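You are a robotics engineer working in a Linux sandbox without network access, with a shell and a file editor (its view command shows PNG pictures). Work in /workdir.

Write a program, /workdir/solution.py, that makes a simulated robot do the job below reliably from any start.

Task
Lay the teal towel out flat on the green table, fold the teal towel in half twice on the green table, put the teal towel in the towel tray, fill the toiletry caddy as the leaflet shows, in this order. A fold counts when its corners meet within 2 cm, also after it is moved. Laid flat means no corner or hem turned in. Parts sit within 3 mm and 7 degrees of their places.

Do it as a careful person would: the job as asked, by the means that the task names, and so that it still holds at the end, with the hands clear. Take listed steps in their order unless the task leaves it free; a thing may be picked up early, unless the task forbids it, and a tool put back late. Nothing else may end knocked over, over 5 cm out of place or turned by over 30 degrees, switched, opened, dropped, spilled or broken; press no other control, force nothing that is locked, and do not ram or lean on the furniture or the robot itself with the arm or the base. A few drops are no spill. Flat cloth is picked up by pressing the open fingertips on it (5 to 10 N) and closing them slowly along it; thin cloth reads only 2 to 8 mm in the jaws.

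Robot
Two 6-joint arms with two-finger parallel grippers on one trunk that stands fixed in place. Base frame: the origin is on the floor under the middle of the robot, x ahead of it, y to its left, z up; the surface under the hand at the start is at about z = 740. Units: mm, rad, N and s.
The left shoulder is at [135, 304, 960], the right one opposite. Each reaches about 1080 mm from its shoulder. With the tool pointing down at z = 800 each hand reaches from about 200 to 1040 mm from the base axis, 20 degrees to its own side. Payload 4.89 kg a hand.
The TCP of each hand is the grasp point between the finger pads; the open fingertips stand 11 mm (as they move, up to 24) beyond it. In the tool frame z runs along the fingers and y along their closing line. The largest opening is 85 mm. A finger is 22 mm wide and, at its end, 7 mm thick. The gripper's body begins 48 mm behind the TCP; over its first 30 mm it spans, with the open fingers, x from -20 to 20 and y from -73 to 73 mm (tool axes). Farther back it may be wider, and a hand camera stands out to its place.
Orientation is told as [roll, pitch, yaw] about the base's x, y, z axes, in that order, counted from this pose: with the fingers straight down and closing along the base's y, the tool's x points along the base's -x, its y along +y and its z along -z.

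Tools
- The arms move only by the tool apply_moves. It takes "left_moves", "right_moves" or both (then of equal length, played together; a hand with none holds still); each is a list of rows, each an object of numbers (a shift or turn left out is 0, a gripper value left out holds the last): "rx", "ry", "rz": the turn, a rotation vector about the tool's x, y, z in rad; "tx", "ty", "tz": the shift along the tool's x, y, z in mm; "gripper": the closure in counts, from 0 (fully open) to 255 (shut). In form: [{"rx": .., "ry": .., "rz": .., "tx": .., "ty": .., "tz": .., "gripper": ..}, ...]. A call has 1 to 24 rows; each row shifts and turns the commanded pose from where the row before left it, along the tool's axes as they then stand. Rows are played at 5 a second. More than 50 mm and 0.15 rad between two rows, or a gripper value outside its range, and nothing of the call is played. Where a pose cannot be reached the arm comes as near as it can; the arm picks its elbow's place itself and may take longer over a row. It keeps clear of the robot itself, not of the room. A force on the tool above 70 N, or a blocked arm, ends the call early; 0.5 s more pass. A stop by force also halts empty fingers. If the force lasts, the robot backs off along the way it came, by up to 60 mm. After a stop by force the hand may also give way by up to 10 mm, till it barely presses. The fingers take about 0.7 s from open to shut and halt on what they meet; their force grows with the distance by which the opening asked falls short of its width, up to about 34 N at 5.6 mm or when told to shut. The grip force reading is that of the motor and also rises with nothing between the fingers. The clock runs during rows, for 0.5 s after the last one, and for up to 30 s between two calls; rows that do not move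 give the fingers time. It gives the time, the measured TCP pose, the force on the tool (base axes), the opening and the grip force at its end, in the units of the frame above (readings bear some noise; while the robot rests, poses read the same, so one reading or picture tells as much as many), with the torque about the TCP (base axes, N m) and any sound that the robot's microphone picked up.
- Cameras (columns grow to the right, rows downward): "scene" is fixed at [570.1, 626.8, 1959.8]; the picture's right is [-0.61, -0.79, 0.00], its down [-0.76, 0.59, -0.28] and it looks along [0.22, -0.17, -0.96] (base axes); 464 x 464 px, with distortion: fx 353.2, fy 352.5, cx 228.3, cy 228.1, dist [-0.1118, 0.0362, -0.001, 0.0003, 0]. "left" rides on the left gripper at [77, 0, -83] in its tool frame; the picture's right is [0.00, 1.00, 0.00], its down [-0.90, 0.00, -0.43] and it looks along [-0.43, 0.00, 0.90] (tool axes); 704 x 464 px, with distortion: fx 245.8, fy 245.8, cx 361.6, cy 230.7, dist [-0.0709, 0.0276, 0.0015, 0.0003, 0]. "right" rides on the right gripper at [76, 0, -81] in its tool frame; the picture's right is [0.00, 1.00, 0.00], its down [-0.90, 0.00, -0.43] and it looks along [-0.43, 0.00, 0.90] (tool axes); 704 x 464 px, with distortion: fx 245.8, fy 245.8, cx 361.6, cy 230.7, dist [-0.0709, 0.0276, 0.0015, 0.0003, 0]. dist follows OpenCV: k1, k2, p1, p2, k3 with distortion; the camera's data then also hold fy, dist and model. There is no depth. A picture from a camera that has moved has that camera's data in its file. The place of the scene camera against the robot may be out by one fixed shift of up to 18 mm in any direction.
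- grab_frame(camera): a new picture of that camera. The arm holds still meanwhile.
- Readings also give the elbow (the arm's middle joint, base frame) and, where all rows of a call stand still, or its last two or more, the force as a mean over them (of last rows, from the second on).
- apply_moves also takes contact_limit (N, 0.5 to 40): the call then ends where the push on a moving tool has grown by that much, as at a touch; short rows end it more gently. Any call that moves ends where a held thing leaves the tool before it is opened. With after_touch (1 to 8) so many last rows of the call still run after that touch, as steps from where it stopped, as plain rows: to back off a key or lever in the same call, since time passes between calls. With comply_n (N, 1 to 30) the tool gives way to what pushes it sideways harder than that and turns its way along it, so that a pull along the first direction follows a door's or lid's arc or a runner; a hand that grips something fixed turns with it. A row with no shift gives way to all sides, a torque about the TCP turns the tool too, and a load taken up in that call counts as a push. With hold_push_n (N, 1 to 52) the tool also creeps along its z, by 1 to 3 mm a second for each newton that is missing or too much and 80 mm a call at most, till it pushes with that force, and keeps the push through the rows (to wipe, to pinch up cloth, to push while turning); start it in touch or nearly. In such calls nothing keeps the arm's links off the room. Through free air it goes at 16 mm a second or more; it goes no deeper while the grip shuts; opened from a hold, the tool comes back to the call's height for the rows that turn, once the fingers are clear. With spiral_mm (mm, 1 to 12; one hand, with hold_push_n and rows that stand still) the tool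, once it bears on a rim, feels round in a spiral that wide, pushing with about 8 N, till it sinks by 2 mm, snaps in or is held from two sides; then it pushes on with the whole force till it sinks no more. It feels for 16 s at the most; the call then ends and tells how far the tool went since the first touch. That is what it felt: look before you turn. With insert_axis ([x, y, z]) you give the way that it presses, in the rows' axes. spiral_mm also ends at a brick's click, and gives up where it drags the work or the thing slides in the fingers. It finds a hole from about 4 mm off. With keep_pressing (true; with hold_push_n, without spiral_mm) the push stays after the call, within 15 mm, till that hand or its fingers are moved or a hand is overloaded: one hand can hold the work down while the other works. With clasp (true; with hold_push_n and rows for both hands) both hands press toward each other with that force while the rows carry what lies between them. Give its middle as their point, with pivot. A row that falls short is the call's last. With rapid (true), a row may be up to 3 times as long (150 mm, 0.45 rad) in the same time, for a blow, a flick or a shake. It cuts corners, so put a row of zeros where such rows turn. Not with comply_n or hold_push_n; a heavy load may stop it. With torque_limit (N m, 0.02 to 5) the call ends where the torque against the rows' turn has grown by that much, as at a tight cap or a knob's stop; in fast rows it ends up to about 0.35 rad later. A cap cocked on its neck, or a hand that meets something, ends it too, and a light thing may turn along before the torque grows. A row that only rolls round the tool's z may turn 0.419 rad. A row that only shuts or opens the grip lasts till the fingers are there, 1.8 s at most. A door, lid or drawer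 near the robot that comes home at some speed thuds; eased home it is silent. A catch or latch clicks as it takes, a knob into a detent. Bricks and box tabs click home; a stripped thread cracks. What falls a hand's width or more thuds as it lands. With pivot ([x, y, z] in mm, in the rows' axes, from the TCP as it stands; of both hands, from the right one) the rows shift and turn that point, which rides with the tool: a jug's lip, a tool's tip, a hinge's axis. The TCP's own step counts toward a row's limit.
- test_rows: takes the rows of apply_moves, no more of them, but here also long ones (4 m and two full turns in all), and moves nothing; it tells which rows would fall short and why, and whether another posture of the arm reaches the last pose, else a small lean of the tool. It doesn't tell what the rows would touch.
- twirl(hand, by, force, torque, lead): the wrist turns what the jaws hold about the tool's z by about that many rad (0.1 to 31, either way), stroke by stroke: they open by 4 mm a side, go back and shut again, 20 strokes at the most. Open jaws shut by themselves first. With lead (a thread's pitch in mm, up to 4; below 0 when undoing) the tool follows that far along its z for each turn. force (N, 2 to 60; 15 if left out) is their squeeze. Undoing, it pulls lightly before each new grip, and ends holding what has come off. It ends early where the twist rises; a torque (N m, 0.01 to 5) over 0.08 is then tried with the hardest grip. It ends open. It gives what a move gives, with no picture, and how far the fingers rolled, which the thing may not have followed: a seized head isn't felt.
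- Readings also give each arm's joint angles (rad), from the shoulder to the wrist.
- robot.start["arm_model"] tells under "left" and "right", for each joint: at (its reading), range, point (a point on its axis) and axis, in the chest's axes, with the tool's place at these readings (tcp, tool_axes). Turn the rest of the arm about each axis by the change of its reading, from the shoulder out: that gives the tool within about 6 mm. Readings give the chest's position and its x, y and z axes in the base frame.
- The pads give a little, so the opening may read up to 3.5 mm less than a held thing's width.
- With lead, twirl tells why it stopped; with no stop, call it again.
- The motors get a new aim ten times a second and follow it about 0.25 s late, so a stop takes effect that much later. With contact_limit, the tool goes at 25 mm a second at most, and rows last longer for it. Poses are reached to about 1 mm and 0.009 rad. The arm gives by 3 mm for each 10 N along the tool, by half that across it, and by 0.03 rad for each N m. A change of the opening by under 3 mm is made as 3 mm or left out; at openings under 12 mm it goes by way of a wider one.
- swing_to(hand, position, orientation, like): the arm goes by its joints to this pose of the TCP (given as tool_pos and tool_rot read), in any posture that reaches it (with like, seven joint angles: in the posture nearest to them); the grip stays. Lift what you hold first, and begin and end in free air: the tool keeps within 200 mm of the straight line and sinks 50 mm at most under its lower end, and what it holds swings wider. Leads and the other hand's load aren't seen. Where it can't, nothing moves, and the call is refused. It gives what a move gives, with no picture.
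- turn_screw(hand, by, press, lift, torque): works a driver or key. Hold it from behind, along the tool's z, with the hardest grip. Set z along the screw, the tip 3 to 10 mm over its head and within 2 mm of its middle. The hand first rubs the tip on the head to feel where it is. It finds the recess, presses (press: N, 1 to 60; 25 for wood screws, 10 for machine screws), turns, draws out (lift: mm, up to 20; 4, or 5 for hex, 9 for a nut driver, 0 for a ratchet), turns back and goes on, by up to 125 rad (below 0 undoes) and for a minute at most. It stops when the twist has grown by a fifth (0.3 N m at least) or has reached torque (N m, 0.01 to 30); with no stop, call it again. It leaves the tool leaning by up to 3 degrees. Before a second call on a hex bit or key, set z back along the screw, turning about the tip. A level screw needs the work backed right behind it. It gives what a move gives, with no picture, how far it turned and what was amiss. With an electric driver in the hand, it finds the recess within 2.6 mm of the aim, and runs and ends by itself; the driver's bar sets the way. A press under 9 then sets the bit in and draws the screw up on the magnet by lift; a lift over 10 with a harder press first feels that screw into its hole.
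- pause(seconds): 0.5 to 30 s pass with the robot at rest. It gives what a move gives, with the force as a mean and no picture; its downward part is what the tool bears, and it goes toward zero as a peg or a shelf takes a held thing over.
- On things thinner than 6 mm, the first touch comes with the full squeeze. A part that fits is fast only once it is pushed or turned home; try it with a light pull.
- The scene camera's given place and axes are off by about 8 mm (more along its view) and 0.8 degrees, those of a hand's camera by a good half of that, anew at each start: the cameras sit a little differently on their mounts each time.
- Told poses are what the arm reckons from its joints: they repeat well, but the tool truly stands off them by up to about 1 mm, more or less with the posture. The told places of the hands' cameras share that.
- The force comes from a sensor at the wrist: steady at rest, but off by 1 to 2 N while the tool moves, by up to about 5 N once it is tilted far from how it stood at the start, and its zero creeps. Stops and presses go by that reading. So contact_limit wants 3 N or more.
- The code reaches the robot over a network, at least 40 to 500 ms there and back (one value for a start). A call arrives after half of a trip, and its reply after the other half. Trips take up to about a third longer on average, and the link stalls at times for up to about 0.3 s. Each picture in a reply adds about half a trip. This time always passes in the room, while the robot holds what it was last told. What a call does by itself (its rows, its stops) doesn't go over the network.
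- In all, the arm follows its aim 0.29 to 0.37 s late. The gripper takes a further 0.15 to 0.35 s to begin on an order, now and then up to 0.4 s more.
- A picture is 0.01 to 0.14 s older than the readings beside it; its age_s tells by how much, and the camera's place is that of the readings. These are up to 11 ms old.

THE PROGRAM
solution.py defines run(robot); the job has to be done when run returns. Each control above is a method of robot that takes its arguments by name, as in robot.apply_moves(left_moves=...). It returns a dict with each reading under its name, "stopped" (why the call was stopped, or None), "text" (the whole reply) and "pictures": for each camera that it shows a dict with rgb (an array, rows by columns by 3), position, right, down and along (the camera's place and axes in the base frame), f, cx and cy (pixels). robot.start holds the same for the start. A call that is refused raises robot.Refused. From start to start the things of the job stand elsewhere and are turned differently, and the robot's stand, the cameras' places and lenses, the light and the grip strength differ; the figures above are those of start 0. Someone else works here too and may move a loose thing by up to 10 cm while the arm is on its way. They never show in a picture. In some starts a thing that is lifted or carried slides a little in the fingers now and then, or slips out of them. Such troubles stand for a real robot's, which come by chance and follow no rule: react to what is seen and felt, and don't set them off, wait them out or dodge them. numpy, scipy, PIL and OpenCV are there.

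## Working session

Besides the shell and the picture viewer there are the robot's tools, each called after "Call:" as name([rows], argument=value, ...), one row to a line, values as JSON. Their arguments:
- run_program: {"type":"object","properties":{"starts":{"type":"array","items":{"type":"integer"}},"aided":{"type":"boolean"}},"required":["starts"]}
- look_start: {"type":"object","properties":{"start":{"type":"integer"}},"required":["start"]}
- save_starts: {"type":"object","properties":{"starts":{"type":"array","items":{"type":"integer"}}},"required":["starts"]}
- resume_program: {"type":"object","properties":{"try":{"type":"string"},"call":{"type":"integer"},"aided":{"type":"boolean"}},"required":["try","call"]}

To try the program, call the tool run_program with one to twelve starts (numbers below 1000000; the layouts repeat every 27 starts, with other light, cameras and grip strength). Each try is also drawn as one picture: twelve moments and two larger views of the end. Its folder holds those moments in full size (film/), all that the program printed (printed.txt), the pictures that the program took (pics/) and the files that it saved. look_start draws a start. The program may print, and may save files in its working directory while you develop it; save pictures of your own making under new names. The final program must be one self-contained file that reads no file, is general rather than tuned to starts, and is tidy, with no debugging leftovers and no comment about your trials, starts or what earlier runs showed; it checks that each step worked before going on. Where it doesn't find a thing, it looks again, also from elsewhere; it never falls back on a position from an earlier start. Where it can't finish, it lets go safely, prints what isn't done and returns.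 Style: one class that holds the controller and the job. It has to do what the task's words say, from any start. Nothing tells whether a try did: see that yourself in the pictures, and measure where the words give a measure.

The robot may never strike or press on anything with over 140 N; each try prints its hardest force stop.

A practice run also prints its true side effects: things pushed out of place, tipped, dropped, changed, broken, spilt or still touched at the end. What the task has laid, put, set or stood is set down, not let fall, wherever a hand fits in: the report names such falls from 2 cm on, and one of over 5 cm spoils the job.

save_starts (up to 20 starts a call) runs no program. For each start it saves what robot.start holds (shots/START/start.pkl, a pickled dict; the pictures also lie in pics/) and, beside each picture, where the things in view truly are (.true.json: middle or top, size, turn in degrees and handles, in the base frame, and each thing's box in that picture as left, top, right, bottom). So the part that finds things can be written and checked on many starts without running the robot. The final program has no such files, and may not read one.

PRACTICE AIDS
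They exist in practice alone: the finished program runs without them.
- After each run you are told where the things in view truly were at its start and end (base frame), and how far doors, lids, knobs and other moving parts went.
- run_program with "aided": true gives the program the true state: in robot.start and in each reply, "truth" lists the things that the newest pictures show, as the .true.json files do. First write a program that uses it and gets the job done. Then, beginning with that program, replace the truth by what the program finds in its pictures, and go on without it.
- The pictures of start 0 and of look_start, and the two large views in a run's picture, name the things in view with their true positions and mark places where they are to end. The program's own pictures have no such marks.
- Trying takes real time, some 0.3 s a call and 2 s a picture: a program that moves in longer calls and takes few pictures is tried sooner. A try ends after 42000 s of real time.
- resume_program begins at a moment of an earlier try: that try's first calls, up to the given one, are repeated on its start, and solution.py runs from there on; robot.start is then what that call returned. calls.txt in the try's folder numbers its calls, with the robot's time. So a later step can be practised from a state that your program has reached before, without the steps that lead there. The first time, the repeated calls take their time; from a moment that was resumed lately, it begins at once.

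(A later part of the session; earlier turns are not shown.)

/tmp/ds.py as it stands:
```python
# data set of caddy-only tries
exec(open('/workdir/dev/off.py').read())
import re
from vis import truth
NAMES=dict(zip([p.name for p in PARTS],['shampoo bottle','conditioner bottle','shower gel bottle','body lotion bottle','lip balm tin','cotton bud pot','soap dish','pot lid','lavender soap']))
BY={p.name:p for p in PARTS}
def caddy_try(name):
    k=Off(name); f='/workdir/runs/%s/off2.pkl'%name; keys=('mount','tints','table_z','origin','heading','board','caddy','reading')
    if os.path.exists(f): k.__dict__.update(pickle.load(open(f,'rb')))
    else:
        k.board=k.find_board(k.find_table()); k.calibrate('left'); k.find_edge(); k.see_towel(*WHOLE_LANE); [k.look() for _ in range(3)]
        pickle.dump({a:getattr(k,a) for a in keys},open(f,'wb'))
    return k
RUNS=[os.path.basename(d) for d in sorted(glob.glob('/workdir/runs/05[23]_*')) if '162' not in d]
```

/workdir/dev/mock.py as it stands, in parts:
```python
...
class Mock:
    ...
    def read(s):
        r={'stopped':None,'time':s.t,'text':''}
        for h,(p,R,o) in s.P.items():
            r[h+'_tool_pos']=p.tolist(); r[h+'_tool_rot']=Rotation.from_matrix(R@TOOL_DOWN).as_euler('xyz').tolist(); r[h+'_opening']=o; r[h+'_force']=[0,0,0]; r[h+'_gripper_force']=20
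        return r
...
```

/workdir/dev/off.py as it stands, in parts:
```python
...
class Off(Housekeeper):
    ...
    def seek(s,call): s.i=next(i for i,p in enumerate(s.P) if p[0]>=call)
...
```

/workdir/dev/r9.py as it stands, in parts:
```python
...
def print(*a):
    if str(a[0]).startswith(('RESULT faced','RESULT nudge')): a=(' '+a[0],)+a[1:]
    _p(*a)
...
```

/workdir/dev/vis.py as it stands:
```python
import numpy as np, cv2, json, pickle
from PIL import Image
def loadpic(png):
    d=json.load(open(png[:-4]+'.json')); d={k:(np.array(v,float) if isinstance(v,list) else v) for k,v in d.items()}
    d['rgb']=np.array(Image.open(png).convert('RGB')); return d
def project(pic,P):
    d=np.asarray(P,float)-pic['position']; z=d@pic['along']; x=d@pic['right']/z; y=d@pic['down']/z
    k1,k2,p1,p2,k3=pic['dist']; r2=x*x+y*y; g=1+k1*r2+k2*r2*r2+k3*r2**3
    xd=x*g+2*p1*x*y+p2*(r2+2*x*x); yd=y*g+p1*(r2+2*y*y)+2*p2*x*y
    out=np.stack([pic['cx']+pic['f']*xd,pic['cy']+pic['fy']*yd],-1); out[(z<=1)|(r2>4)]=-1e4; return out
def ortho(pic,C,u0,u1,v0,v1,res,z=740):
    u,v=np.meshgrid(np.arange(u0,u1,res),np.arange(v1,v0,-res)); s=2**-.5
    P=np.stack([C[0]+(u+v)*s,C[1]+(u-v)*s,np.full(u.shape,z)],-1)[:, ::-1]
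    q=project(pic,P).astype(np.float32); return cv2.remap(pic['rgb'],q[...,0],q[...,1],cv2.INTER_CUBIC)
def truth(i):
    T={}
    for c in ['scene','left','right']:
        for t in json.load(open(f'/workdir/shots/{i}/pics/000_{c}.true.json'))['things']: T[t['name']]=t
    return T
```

```bash
cd /workdir; grep -h "seat .* open 4[34]" runs/05[2345]_*/log.txt | awk '{print $4,$9}' | sort -k2 -n | tr '\n' ';'; echo; grep -H "seat False" runs/05[23]_*/log.txt | cut -c1-150; python3 - <<'E'
exec(open('/tmp/ds.py').read())
IM=[]
for name,cs in (('055_start225',(313,345)),('055_start231',(347,381))):
    k=caddy_try(name)
    for c in cs:
        k.seek(c); print(k.P[k.i][0]); IM.append(cv2.resize(cv2.imread(k.P[k.i][2])[150:380,190:540],None,fx=2,fy=2,interpolation=cv2.INTER_CUBIC))
cv2.imwrite('/tmp/a.png',np.vstack([np.hstack(IM[:2]),np.hstack(IM[2:])]))
E
```

```text
True -0.2;True 1.5;True 1.5;True 2.6;True 2.8;True 2.8;True 2.9;True 2.9;True 2.9;True 3.0;True 3.0;True 3.0;True 3.0;True 3.0;True 3.0;True 3.0;True 3.1;True 3.1;True 3.1;True 3.1;True 3.2;True 3.3;True 3.3;True 3.3;True 3.3;True 3.3;True 3.3;True 3.3;True 3.4;True 3.5;True 3.5;True 3.5;False 5.7;False 6.0;False 24.1;False 24.2;False 24.3;False 24.4;False 24.4;False 24.5;False 24.5;False 24.7;False 24.8;False 25.0;
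runs/052_start117/log.txt:#246 t472  seat False foot over caddy top -6.4 xy [ 2.5 -2. ] F [-1.8, 2.2, 5.4] open 58.0
runs/052_start155/log.txt:#307 t600  seat False foot over caddy top -2.3 xy [-0.6  0.3] F [0.5, 0.8, 2.5] open 51.5
runs/052_start157/log.txt:#244 t468  seat False foot over caddy top -0.6 xy [-1.5 -1.2] F [3.8, -0.2, 6.6] open 58.0
runs/052_start157/log.txt:#255 t499  seat False foot over caddy top -0.8 xy [-1.3  1.6] F [-1.2, -4.2, 7.2] open 58.0
runs/052_start157/log.txt:#288 t577  seat False foot over caddy top -0.6 xy [ 1.3 -1.9] F [3.3, 2.1, 5.1] open 58.0
runs/053_start166/log.txt:#491 t974  seat False foot over caddy top -2.9 xy [ 1.2 -0.4] F [-2.2, -0.1, 7.1] open 58.0
runs/053_start174/log.txt:#578 t1271  seat False foot over caddy top -6.4 xy [-2.4  2.4] F [0.1, 0.2, -1.2] open 40.0
313
345
347
381
```

View /tmp/a.png

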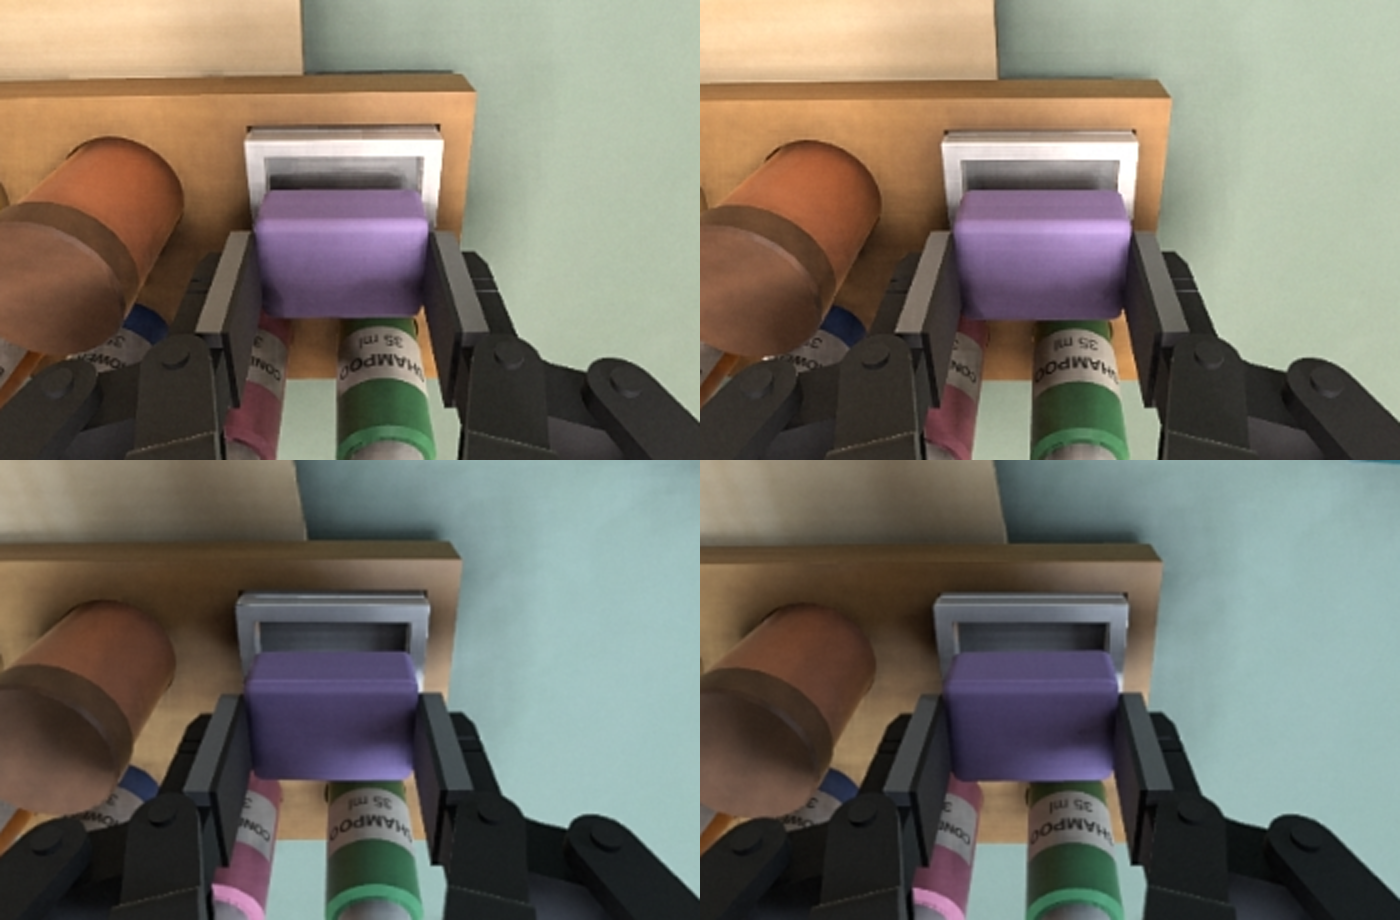

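```bash
cd /workdir; wc -l src/*.py; cat src/00_head.py src/10_motion.py src/20_see.py
```

```text
  377 src/00_head.py
   80 src/10_motion.py
  155 src/20_see.py
  595 src/30_towel.py
   52 src/35_job.py
  403 src/40_caddy.py
    4 src/90_run.py
 1666 total
"""Lay a towel flat, fold it twice, put it in its tray and fill a toiletry caddy.

Lengths are in mm and angles in rad. Towel work is planned in table coordinates (u, v):
u runs along the near edge toward the tray, v runs into the table from that edge.
"""
import itertools
import math
from collections import namedtuple

import cv2
import numpy as np
from scipy import ndimage, optimize
from scipy.spatial.transform import Rotation

PI = math.pi
UP = np.array([0.0, 0.0, 1.0])

# Robot
HANDS = ('left', 'right')
TOOL_DOWN = np.diag([-1.0, 1.0, -1.0])
ARM_BASE = {'left': np.array([60.0, 420.0, 960.0]), 'right': np.array([60.0, -420.0, 960.0])}
MAX_STRETCH = 812.0
MAX_WRIST = 2.9
NEAREST_WRIST = 342.0
TIP = 24.0
HAND_HULL = np.array([(sign * x, side * y, z) for sign in (-1, 1) for side in (-1, 1) for x, y, z in (
    (11, 25, TIP), (11, 45, -15), (20, 0, -48), (20, 40, -48), (20, 73, -48), (42, 25, -78))] + [(95, -22, -70), (95, 22, -70), (60, 0, -70)])

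# Colours as log(R/G), log(B/G), log(G), each relative to the table top
PALETTE = {
    'table': (0, 0, -.1), 'teal': (-.39, .11, -.4), 'board': (.23, -.11, -.1), 'wood': (.33, -.28, 0),
    'dark wood': (.38, -.38, -.8), 'white': (.12, .1, .3), 'grey': (.1, .05, -.5), 'green': (-.27, -.24, -.45),
    'pink': (.53, .22, -.3), 'blue': (-.33, .5, -.5), 'orange': (.6, -.62, -.3), 'lavender': (.24, .28, 0),
    'yellow': (.27, -1, .1), 'terracotta': (.52, -.15, -.25), 'brown': (.41, -.13, -.68), 'faded brown': (.28, .02, -.25)}

# Towel and tray
TOWEL_WIDTH = 295.0
TOWEL_LENGTH = 410.0
LAYER = 5.0
INSET = 16.0
OVERHANG = 27.0
FOLDED_SIZES = {1: (208.0, 304.0), 2: (151.0, 208.0)}
LAYER_CREEP = np.array([(0, -2), (-3, -3), (3, 3), (4, 5)])
WHOLE_LANE = (-20, 230), 420, 1
TRAY_INSIDE = (228.0, 288.0)
TRAY_HEIGHT = 28.0
MAP_PITCH = 1.5
MAP = np.stack(np.meshgrid(np.arange(-360, 640, MAP_PITCH), np.arange(-90, 600, MAP_PITCH)), -1)

# inward: the direction that halves the corner; flaw: how far it is from a sharp right angle between straight edges
Corner = namedtuple('Corner', 'point inward flaw')
Shape = namedtuple('Shape', 'line corners area')

# Caddy: x runs from the leaflet's left to its right, y from front to back
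BOARD_HEIGHT = 9.0
CADDY_SIZE = (200.0, 122.0)
CADDY_HEIGHT = 20.0
POCKET_DEPTH = 10.0
POCKET_PLAY = 1.2
BOTTLE_WIDTH = 30.0
BOTTLE_BODY = 62.0
LABEL_HALF_ANGLE = 1.34
OVER_LOW_PARTS = 41.0
OVER_ALL_PARTS = 106.0

# top: diameter or sides of the top face; foot: the same of what enters a pocket;
# hold: how far the fingertips reach down from the top; seat: height of the foot over the pocket's floor
Part = namedtuple('Part', 'name colour top foot height hold place seat')
PARTS = (
    Part('shampoo', 'green', (22,), (30,), 77, 12, (-72, 35), 0),
    Part('conditioner', 'pink', (22,), (30,), 77, 12, (-24, 35), 0),
    Part('shower gel', 'blue', (22,), (30,), 77, 12, (24, 35), 0),
    Part('body lotion', 'orange', (22,), (30,), 77, 12, (72, 35), 0),
    Part('lip balm tin', 'yellow', (34,), (34,), 23, 8, (72, -27), 0),
    Part('cotton bud pot', 'terracotta', (40,), (40,), 50, 18, (14, -27), 0),
    Part('soap dish', 'white', (58, 46), (58, 46), 20, 6.5, (-60, -27), 0),
    Part('pot lid', 'brown', (42,), None, 17, 7, (14, -27), 43),
    Part('soap', 'lavender', (44, 32), None, 15.5, 4.5, (-60, -27), 12.5))
BOTTLES, SOAP = PARTS[:4], PARTS[-1]
TALL = {part for part in PARTS if part.height > 30}


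# ---------------------------------------------------------------- geometry

def wrap(angle, period=2 * PI):
    return (angle + period / 2) % period - period / 2


def unit(angle):
    return np.stack([np.cos(angle), np.sin(angle)], -1)


def bearing(vector):
    return math.atan2(vector[1], vector[0])


def norm(vectors):
    return np.linalg.norm(vectors, axis=-1)


def turned(points, angle):
    cos, sin = math.cos(angle), math.sin(angle)
    return np.asarray(points, float) @ np.array([[cos, sin], [-sin, cos]])


def placed(spot, points):
    """Points given in the axes of a spot (x, y, turn), in the axes that the spot is given in."""
    return spot[:2] + turned(points, spot[2])


def raised(points, z):
    points = np.asarray(points, float)
    return np.concatenate([points, np.broadcast_to(z, points.shape[:-1])[..., None]], -1)


def grid(centre, half, pitch):
    steps = np.arange(-half, half + pitch / 2, pitch)
    return np.stack(np.meshgrid(steps, steps), -1) + centre


def outline(size, count=32):
    """Points and outward normals of a circle (one size) or a rectangle (two), about the origin."""
    if len(size) == 1:
        normals = unit(np.arange(count) * 2 * PI / count)
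        return normals * size[0] / 2, normals
    normals = np.repeat(unit(np.arange(4) * PI / 2), count // 4, 0)
    sideways = np.tile(np.linspace(-.7, .7, count // 4), 4)[:, None] * turned(normals, PI / 2)
    return (normals + sideways) * size / 2, normals


def outside(points, size):
    """How far points lie outside a circle or rectangle about the origin; negative within."""
    if len(size) == 1:
        return norm(points) - size[0] / 2
    return (np.abs(points) - np.divide(size, 2)).max(-1)


def fingertip(opening):
    """How far the fingertips stand beyond the TCP."""
    return np.interp(opening, (23, 44, 58, 85), (24.3, 22.4, 19.8, 11.4))


def attitude(yaw, lean=(0, 0)):
    """Tool axes for a yaw and a lean (a level vector: where the fingers tilt to, and by how much)."""
    turn = Rotation.from_rotvec([lean[1], -lean[0], 0]) * Rotation.from_rotvec([0, 0, yaw])
    return turn.as_matrix() @ TOOL_DOWN


def posture(hand, position, axes):
    """Stretch of the arm, the bearing of its first joint and the turn of its last one for a tool pose."""
    wrist = position - 242 * axes[:, 2] - ARM_BASE[hand]
    radius = math.sqrt(max(wrist[0] ** 2 + wrist[1] ** 2 - 134 ** 2, 1))
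    swing = bearing(wrist) + math.atan2(134, radius) * (1 if hand == 'left' else -1)
    ahead = raised(unit(swing), 0)
    link = np.cross(axes[:, 2], np.cross(UP, ahead))
    link /= norm(link)
    turn = math.atan2(np.cross(link, axes[:, 0]) @ axes[:, 2], -link @ axes[:, 0])
    return math.hypot(radius - 100 * link @ ahead, wrist[2] - 100 * link[2]), swing, turn


def coordinates(hand, position, axes):
    """A pose as position, yaw and lean, the yaw unwrapped so that blending stays in the wrist's range."""
    level = norm(axes[:2, 2])
    lean = axes[:2, 2] * math.atan2(level, -axes[2, 2]) / max(level, 1e-9)
    spin = (attitude(0, lean) @ TOOL_DOWN).T @ axes @ TOOL_DOWN
    yaw = sum(posture(hand, position, axes)[1:])
    return np.r_[position, yaw + wrap(bearing(spin[:, 0]) - yaw), lean]


def azimuth(hand, point):
    return bearing(point[:2] - ARM_BASE[hand][:2])


def distance(hand, point):
    return norm(point[..., :2] - ARM_BASE[hand][:2])


def within_reach(hand, position, axes):
    """The pose, drawn toward the arm's base as far as the arm's length asks."""
    while posture(hand, position, axes)[0] > MAX_STRETCH + 2 and distance(hand, position) > 300:
        position = position - raised(2 * unit(azimuth(hand, position)), 0)
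    return position, axes


def aim(hand, tip, yaw, toward, lean=0.0):
    """The pose with the fingertips at a point that leans toward a bearing no more than it has to."""
    for lean in np.arange(lean, max(lean + .01, 1.3), .02):
        axes = attitude(yaw, lean * unit(toward))
        position = tip - TIP * axes[:, 2]
        if posture(hand, position, axes)[0] < MAX_STRETCH:
            break
    return position, axes


def outward(hand, tip, lean=0.0, roll=0.0):
    """The pose that reaches farthest: leaning away from the arm's base, the camera on top unless rolled."""
    for aside in np.arange(.08, .5, .02):
        toward = azimuth(hand, tip) + (-aside if hand == 'left' else aside)
        pose = aim(hand, tip, toward + PI + roll, toward, lean)
        if abs(posture(hand, *pose)[2]) < MAX_WRIST + .04:
            break
    return pose


# ---------------------------------------------------------------- pictures

def remounted(view, error):
    """The view with its camera shifted and turned by a mount error, in the camera's own axes."""
    position, axes = view['told']
    return dict(view, position=position + error[:3] @ axes, axes=Rotation.from_rotvec(error[3:]).as_matrix() @ axes)


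def project(view, points):
    local = (points - view['position']) @ view['axes'].T
    depth = np.maximum(local[..., 2], 1e-3)
    x, y = local[..., 0] / depth, local[..., 1] / depth
    k1, k2, p1, p2, k3 = view['dist']
    r2 = x * x + y * y
    gain = 1 + k1 * r2 + k2 * r2 ** 2 + k3 * r2 ** 3
    pixels = np.stack([view['cx'] + view['f'] * (x * gain + 2 * p1 * x * y + p2 * (r2 + 2 * x * x)),
                       view['cy'] + view['fy'] * (y * gain + 2 * p2 * x * y + p1 * (r2 + 2 * y * y))], -1)
    return np.where(r2[..., None] < 4, pixels, -1e4)


def sample(view, image, points):
    """An image's values where points (rows by columns by 3) appear; NaN where they are out of sight."""
    return cv2.remap(image, project(view, points).astype(np.float32), None, cv2.INTER_LINEAR,
                     borderMode=cv2.BORDER_CONSTANT, borderValue=(np.nan,) * 4)


def share(views, colours, points):
    """In what share of the views that see them the points have one of these colours, in any of its shades."""
    wanted = [index for index, name in enumerate(PALETTE) if name.split()[-1] in colours]
    seen = np.array([sample(view, np.where(view['hidden'], np.nan, np.isin(view['label'], wanted)).astype(np.float32),
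                            points) for view in views])
    return np.nansum(seen, 0) / np.maximum(np.isfinite(seen).sum(0), 1)


def find_edges(view, points, normals, reach, rising):
    """Search across an outline for its edge; gives which points have one, its pixels and its pixel normals."""
    steps = np.arange(-reach - .5, reach + .6, .25)
    profiles = sample(view, view['contrast'], points[:, None] + steps[:, None] * normals[:, None])
    slopes = ndimage.gaussian_filter1d(np.nan_to_num(profiles), 2, axis=1, order=1, mode='nearest') * 4
    strength = np.where(rising[:, None], slopes[..., 0], norm(slopes))
    rows, best = np.arange(len(points)), strength[:, 2:-2].argmax(1) + 2
    before, peak, after = (strength[rows, best + shift] for shift in (-1, 0, 1))
    found = np.isfinite(profiles).all((1, 2)) & (peak >= np.maximum(before, after)) & (peak > np.where(rising, 2, 5))
    offsets = steps[best] + .125 * np.clip((before - after) / (before - 2 * peak + after - 1e-9), -1, 1)
    edge = (points + offsets[:, None] * normals)[found]
    pixels = project(view, edge)
    across = turned(project(view, edge + .1 * np.cross(normals[found], UP)) - pixels, PI / 2)
    return found, pixels, across / norm(across)[:, None]


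def fit_outline(views, model, guess, slack, reaches, rising=False, far_side=False, mount=False):
    """Fit model(parameters) -> (points, normals) to the edges in the views.

    slack holds each parameter's expected spread about the guess. rising marks the points whose normals lead onto wood,
    far_side those that count only where they face away from the camera. With mount, the last six parameters
    are the camera's mount error. Gives the parameters and the share of the outline that agrees.
    """
    def cameras(x):
        return [remounted(view, x[-6:]) for view in views] if mount else views

    def misses(x):
        points = model(x)[0]
        return np.concatenate([((project(view, points[used]) - pixels) * across).sum(1)
                               for view, (used, pixels, across) in zip(cameras(x), edges)])

    fitted = guess = np.array(guess, float)
    for reach in reaches:
        points, normals = model(fitted)
        edges, sought = [], 0
        for view in cameras(fitted):
            sight = points - view['position']
            facing = far_side * (sight * normals).sum(1) > -.08 * norm(sight)
            used = np.flatnonzero(facing & np.isfinite(sample(view, view['contrast'], points[None])[0, :, 0]))
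            if len(used):
                found, pixels, across = find_edges(view, points[used], normals[used], reach, np.broadcast_to(rising, len(points))[used])
                edges.append((used[found], pixels, across))
            else:
                edges.append((used, np.zeros((0, 2)), np.zeros((0, 2))))
            sought += len(used)
        fitted = optimize.least_squares(lambda x: np.r_[misses(x), (x - guess) / slack * .3], fitted, x_scale=slack,
                                        loss='cauchy', f_scale=reach / 3).x
    return fitted, (np.abs(misses(fitted)) < .7).sum() / max(sought, 24)


def flat_model(points, normals, heights=0):
    """Model of level outlines with the parameters x, y, z, yaw."""
    return lambda x: (raised(turned(points, x[3]) + x[:2], x[2] + heights), raised(turned(normals, x[3]), 0))


def top_model(part):
    """Model of a part's top with the parameters x, y, z, yaw and the lean of a tool that points straight at it."""
    points, normals = (raised(column, 0) for column in outline(part.top))

    def model(x):
        turn = attitude(x[3], x[4:]) @ TOOL_DOWN
        return points @ turn.T + x[:3], normals @ turn.T

    return model


def match(area, size, pitch):
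    """For each cell, how well an area fills a circle or rectangle there and ends around it, and at what yaw."""
    cells = grid(0, pitch * math.ceil((norm(size) / 2 + 7) / pitch), pitch)
    yaws = np.arange(0, PI, PI / 24) if len(size) == 2 else [0.0]
    scores = []
    for yaw in yaws:
        gap = outside(turned(cells, -yaw), size)
        within, around = gap < -1, (gap > 1.5) & (gap < 6)
        scores.append(cv2.filter2D(area, -1, within / within.sum() - around / around.sum(), borderType=cv2.BORDER_CONSTANT))
    return np.max(scores, 0), np.asarray(yaws)[np.argmax(scores, 0)]


def largest(mask):
    labels, count = ndimage.label(mask)
    return labels == np.bincount(labels[mask]).argmax() if count else mask


def lowest_tips(mask, points):
    """The downward tips of the largest patch in a mask over an upright grid of points, its rows rising."""
    mask = largest(mask)
    rows = ndimage.gaussian_filter1d(np.where(mask.any(0), mask.argmax(0), len(mask)).astype(float), .7)
    tips = np.flatnonzero((rows == ndimage.minimum_filter1d(rows, 21)) & (rows < rows.min() + 50) & mask.any(0))
    return [points[mask[:, column].argmax(), column] for column in tips]


def hem_ends(view, points):
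    """How much each point looks like the end of a hem in a view from the side, and where it shows: up and aside."""
    centre = points.mean(0) - view['position']
    ahead = raised(unit(bearing(centre)), 0)
    plane = np.array([np.cross(UP, ahead), UP])
    tint = np.nan_to_num(sample(view, view['tint'], points.mean(0) + grid(0, 70, .5) @ plane))
    teal = ndimage.maximum_filter(ndimage.uniform_filter((tint[..., 0] < -.1) * 1.0, (6, 3)), (1, 7))
< truncated lines 346-373 >
...ows, columns], 1, axis=0, mode='wrap')
    run = np.cumsum(norm(line - np.roll(line, 1, 0)))
    line = np.stack([np.interp(np.arange(0, run[-1], 2), run, axis, period=run[-1]) for axis in line.T], -1)
    before, after = line - np.roll(line, 9, 0), np.roll(line, -9, 0) - line
    bend = np.arctan2((turned(before, -PI / 2) * after).sum(1), (before * after).sum(1))
    corners = []
    for index in np.flatnonzero((bend > .8) & (bend == ndimage.maximum_filter1d(bend, 19, mode='wrap'))):
        (a, along_a, rough_a), (b, along_b, rough_b) = (
            straight_line(line[(index + side * np.arange(4, 24)) % len(line)]) for side in (-1, 1))
        point = a + along_a * np.linalg.lstsq(np.c_[along_a, -along_b], b - a, rcond=None)[0][0]
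        blunt = norm(line - point).min()
        flaw = 12 * abs(along_a @ along_b) + 3 * (rough_a + rough_b) + blunt
        corners.append(Corner(point if blunt < 10 else line[index], unit(bearing(along_a + along_b)), flaw))
    return Shape(line, corners, cv2.contourArea(line.astype(np.float32)))


class Housekeeper:
    """Controls the robot and does the job."""

    def __init__(self, robot):
        self.robot = robot
        self.reading = robot.start
        self.mount = {camera: np.zeros(6) for camera in (*HANDS, 'scene')}
        self.tints = dict.fromkeys(self.mount, (0, np.float32([-.13, -.1, 5.2])))
        self.table_z = 740.0
        self.origin = self.heading = self.board = self.caddy = None
        self.towel_view = WHOLE_LANE
        self.clearance = np.full(MAP.shape[:2], 999.0)
        self.last_seen = {}
        self.seated = set()

    # ------------------------------------------------------------ moving

    def pose(self, hand):
        rotation = Rotation.from_euler('xyz', self.reading[hand + '_tool_rot'])
        return np.array(self.reading[hand + '_tool_pos'], float), rotation.as_matrix() @ TOOL_DOWN

    def opening(self, hand):
        return self.reading[hand + '_opening']

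    def play(self, rows, **options):
        """Play rows, given by hand, as far as they are in reach; False if a call was stopped."""
        for first in range(0, len(next(iter(rows.values()))), 24):
            moves = {hand + '_moves': rows[hand][first:first + 24] for hand in rows}
            self.reading = self.robot.apply_moves(**moves, **options)
            if self.reading['stopped'] or 'out of reach' in self.reading['text']:
                break
        return not self.reading['stopped']

    def move(self, *stations, step=45.0, opening=None, rest=1, retreat=True, **options):
        """Go through stations, each a dict of hand: (position, axes); False if the hands did not get there.

        Hands that run into something go back a little on the way that they came.
        """
        rows = {hand: [] for hand in stations[0]}
        path = {hand: [self.pose(hand)] for hand in rows}
        grip = {} if opening is None else {'gripper': round((85 - opening) * 3)}
        for station in stations:
            legs = {hand: (coordinates(hand, *path[hand][-1]), coordinates(hand, *within_reach(hand, *station[hand]))) for hand in rows}
            count = max(math.ceil(max(norm(b[:3] - a[:3]) / step, (abs(b[3] - a[3]) + norm(b[4:] - a[4:])) / .148, .1))
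                        for a, b in legs.values())
            for hand, (a, b) in legs.items():
                for blend in np.linspace(a, b, count + 1)[1:]:
                    (position, axes), following = path[hand][-1], attitude(blend[3], blend[4:])
                    change = np.r_[(blend[:3] - position) @ axes, Rotation.from_matrix(axes.T @ following).as_rotvec()]
                    rows[hand].append(dict(zip(('tx', 'ty', 'tz', 'rx', 'ry', 'rz'), change.tolist()), **grip))
                    path[hand].append((blend[:3], following))
        if self.play({hand: rows[hand] + [{}] * rest for hand in rows}, **options):
            return all(norm(self.pose(hand)[0] - path[hand][-1][0]) < 50 for hand in rows)
        if retreat and any(words in self.reading['stopped'] for words in ('passed its limit', 'something outside')):
            reached = sum(norm([pose[0] for pose in path[hand]] - self.pose(hand)[0]) for hand in rows).argmin()
            self.move({hand: path[hand][max(reached - math.ceil(60 / step), 0)] for hand in rows}, step=8, retreat=False)
        return False

    def shift(self, hands, offset, **options):
        return self.move({hand: (self.pose(hand)[0] + offset, self.pose(hand)[1]) for hand in hands}, **options)

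    def set_fingers(self, hands, opening):
        self.play({hand: [{'gripper': round((85 - opening) * 3)}] for hand in hands})

    def go(self, position, axes, **options):
        return self.move({'left': (position, axes)}, **options)

    def park(self, hand):
        """Raise a hand and take it back beside the robot."""
        position, axes = self.pose(hand)
        home = raised(ARM_BASE[hand][:2] + (380, 100 if hand == 'left' else 0), self.table_z + 330)
        inward = (home - position) * (1, 1, 0) * .1
        self.move({hand: (raised((position + inward)[:2], max(position[2], self.table_z + 220)), axes)},
                  {hand: (home, attitude(0 if hand == 'left' else 1.5))}, opening=85, rest=0)

    def can_turn_to(self, xy, yaw):
        """Whether the left wrist reaches this yaw with the tool upright."""
        return abs(posture('left', raised(xy, 900), attitude(yaw))[2]) < MAX_WRIST

    # ------------------------------------------------------------ looking

    def world(self, uv, height=0.0):
        """Base-frame points from table coordinates and a height over the table."""
        return raised(self.origin + turned(np.multiply(uv, (1, -1)), self.heading), self.table_z + np.asarray(height))

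    def on_table(self, points):
        return turned(np.asarray(points)[..., :2] - self.origin, -self.heading) * (1, -1)

    def look(self, camera='left', load=None):
        picture = self.robot.grab_frame(camera=camera)['pictures'][camera]
        told = picture['position'], np.array([picture['right'], picture['down'], picture['along']])
        view = remounted(dict(picture, told=told), self.mount[camera])
        view['hidden'] = self.gripper_mask(camera, view, load)
        rgb = cv2.GaussianBlur(picture['rgb'].astype(np.float32), (0, 0), .7)
        tint = np.log(rgb + 6) @ np.float32([[1, 0, 0], [-1, -1, 1], [0, 1, 0]])
        tint -= self.table_tint(camera, view, tint)
        view['label'] = np.argmin([norm((tint - np.float32(colour)) * np.float32([1, 1, .22])) for colour in PALETTE.values()], 0)
        view['label'][rgb.min(-1) > 245] = list(PALETTE).index('white')
        tint[view['hidden']] = rgb[view['hidden']] = np.nan
        view['tint'] = tint
        view['contrast'] = rgb @ np.float32([[1, .3, 1, 0], [0, .3, -1, -1], [-.5, .3, 0, 1]])
        return view

    def table_tint(self, camera, view, tint):
        """The commonest greenish tint at the table's height, from the camera's widest view downward so far."""
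        seen = sample(view, tint, raised(grid((900, 200), 1100, 30), self.table_z)).reshape(-1, 3)
        seen = seen[(seen[:, 0] + seen[:, 1] < -.07) & (np.abs(seen[:, 0] - seen[:, 1]) < .4) & (seen[:, 2] > 4.6)]
        alike = norm(seen[:, None, :2] - seen[:, :2]) < .035
        if view['axes'][2, 2] < -.5 and alike.sum(1).max(initial=0) > self.tints[camera][0]:
            self.tints[camera] = alike.sum(1).max(), np.median(seen[alike[alike.sum(1).argmax()]], 0)
        return self.tints[camera][1]

    def gripper_mask(self, camera, view, load):
        """The pixels of a hand's camera that its own fingers and palm hide, and a part that it holds."""
        mask = np.zeros(view['rgb'].shape[:2], np.uint8)
        if camera in HANDS:
            position, axes = self.pose(camera)
            margin = 2 if self.mount[camera].any() else 8
            inner, tip = self.opening(camera) / 2, fingertip(self.opening(camera))
            finger = np.array([(inner - margin, tip + margin), (inner + 10 + margin, tip + margin),
                               (inner - margin, tip - 45), (inner + 40 + margin, tip - 46), (85, -62), (25, -62)])
            bodies = [[(x, y, z) for y, z in profile for x in (-12 - margin, 14 + margin)]
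                      for profile in (finger, finger * (-1, 1), [(-45, -46), (45, -46), (-45, -62), (45, -62)])]
            if load:
                rim = outline([norm(load.foot or load.top) + 6])[0]
                bodies.append(np.vstack([raised(rim, tip - load.hold + depth) for depth in (-4, load.height + 4)]))
            for body in bodies:
                pixels = project(view, position + body @ axes.T)
                cv2.fillConvexPoly(mask, cv2.convexHull(pixels[pixels[:, 0] > -5e3].astype(np.int32)), 1)
        return mask > 0

    def look_at(self, target, span, turn, lean=0.0, hand='left'):
        """A picture from a hand a span away from a target; turn is the wrist's, lean is away from the camera."""
        yaw = azimuth(hand, target) + (.2 if hand == 'left' else -.2) + turn
        axes = attitude(yaw, -lean * unit(yaw + PI * (abs(turn) < 2)))
        position = target - axes @ (np.array([-.2, 0, .98]) * span + (77, 0, -83))
        self.move({hand: (position, axes)}, opening=85, rest=2)
        return self.look(hand)

    def find_table(self):
        """Set table coordinates from the scene camera."""
        for _ in range(3):
            for hand in HANDS:
                self.park(hand)
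            view = self.look('scene')
            cells = grid((900, 200), 1100, 5)
            tint = sample(view, view['tint'], raised(cells, self.table_z))
            top = largest(ndimage.binary_opening((norm(tint[..., :2]) < .06) & (np.abs(tint[..., 2]) < .6), iterations=2))
            if not top.any():
                continue
            centre, sides, degrees = cv2.minAreaRect(cells[top].astype(np.float32))
            if min(sides) > 500:
                inward = math.radians(degrees + 90 * (sides[0] > sides[1]))
                inward += PI * (unit(inward) @ centre < 0)
                self.heading = wrap(inward + PI / 2)
                self.origin = centre - unit(inward) * min(sides) / 2
                return view
        raise RuntimeError('the table was not found')

    def find_board(self, view):
        """Where to look for the toiletries: at the wooden patch on their side of the table, else in that side's middle."""
        cells = grid((-330, 310), 300, 5)
        wooden = share([view], ('board', 'wood', 'orange'), self.world(cells, 10)) > .5
        patch = largest(ndimage.binary_opening(ndimage.binary_closing(wooden, iterations=2), iterations=4))
        return cells[patch].mean(0) if patch.any() else cells.mean((0, 1))

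    # ------------------------------------------------------------ the caddy's place, and the camera's

    def uppermost(self):
        """The seated parts that no other one covers."""
        return [part for part in PARTS if part in self.seated
                and not any(other.place == part.place and other.seat > part.seat for other in self.seated)]

    def caddy_edges(self):
        """Edges of the caddy and its parts: points, outward normals, heights over its top and whether they bound a pocket."""
        shapes = [(CADDY_SIZE, (0, 0), 0, False)]
        shapes += [(np.add(part.foot, POCKET_PLAY), part.place, 0, True) for part in PARTS if part.foot and part not in self.seated]
        shapes += [(part.top, part.place, part.seat + part.height - POCKET_DEPTH, False) for part in self.uppermost()]
        edges = [(point + place, normal, height, pocket) for size, place, height, pocket in shapes
                 for point, normal in zip(*outline(size, 48 if size is CADDY_SIZE else 32))]
        return [np.array(column) for column in zip(*edges)]

    def fit_caddy(self, views, guess, slack, reaches):
        points, normals, heights, pockets = self.caddy_edges()
        return fit_outline(views, flat_model(points, normals, heights), guess, slack, reaches, pockets, ~pockets, mount=len(guess) > 4)

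    def search_caddy(self, view):
        """The caddy's rough x, y, z, yaw in one view, wherever it stands."""
        top = self.table_z + BOARD_HEIGHT + CADDY_HEIGHT
        cells = grid(view['position'][:2], 360, 2)
        slopes = np.gradient(sample(view, view['contrast'], raised(cells, top))[..., 0])[::-1]
        slopes = [cv2.GaussianBlur(np.nan_to_num(slope / (np.hypot(*slopes) + 4)), (0, 0), 1) for slope in slopes]
        points, normals, heights, pockets = self.caddy_edges()
        normals *= np.select([pockets, heights == 0], [1, -1])[:, None]
        best = -1, None
        for yaw in self.caddy[3] + np.arange(-1, 1, .05) if self.seated else np.arange(-PI, PI, .05):
            columns, rows = np.round(turned(points, yaw) / 2).astype(int).T + 60
            score = 0
            for slope, weights in zip(slopes, turned(normals, yaw).T):
                kernel = np.zeros((121, 121), np.float32)
                np.add.at(kernel, (rows, columns), weights / len(points))
                score = score + cv2.filter2D(slope, -1, kernel, borderType=cv2.BORDER_CONSTANT)
            if score.max() > best[0]:
                best = score.max(), np.r_[cells.reshape(-1, 2)[score.argmax()], top, yaw]
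        return best[1]

    def calibrate(self, hand):
        """Look at the caddy from several sides, and fit its place together with the hand camera's mount error."""
        slack = 9, 9, 3, .1, 5, 5, 12, .015, .015, .015
        for offset in ((0, 60), (0, 160), (-120, 60), (0, -40)):
            views = [self.look_at(self.world(self.board + offset), 330, PI / 2, hand=hand)]
            fitted, agreement = self.fit_caddy(views, np.r_[self.search_caddy(views[0]), np.zeros(6)], slack, (7, 5, 3, 2))
            if agreement < .5:
                continue
            for turn, lean in ((2.5, 0), (.5, 0), (.5, .5), (-1.3, .5), (-1.7, 0)):
                views.append(self.look_at(fitted[:3], 210, turn, lean, hand))
                fitted, agreement = self.fit_caddy(views, fitted, slack, (9, 5, 3, 1.5))
            if agreement > .75:
                self.caddy, self.mount[hand] = fitted[:4], fitted[4:]
                self.table_z = self.caddy[2] - CADDY_HEIGHT - BOARD_HEIGHT
                return
        raise RuntimeError('the caddy was not found')

    def track_caddy(self, views):
        """Update the caddy's place from views of it, seeking farther afield till it agrees well."""
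        known, best = self.caddy, .4
        for view, reach in [(None, 3), (None, 12)] + [(view, 5) for view in views]:
            guess = self.search_caddy(view) if view else known
            fitted, agreement = self.fit_caddy(views, guess, (5, 5, .005, .05), np.geomspace(reach, 1.2, 4))
            if agreement > best:
                self.caddy, best = fitted, agreement
            if best > .6:
                break
```

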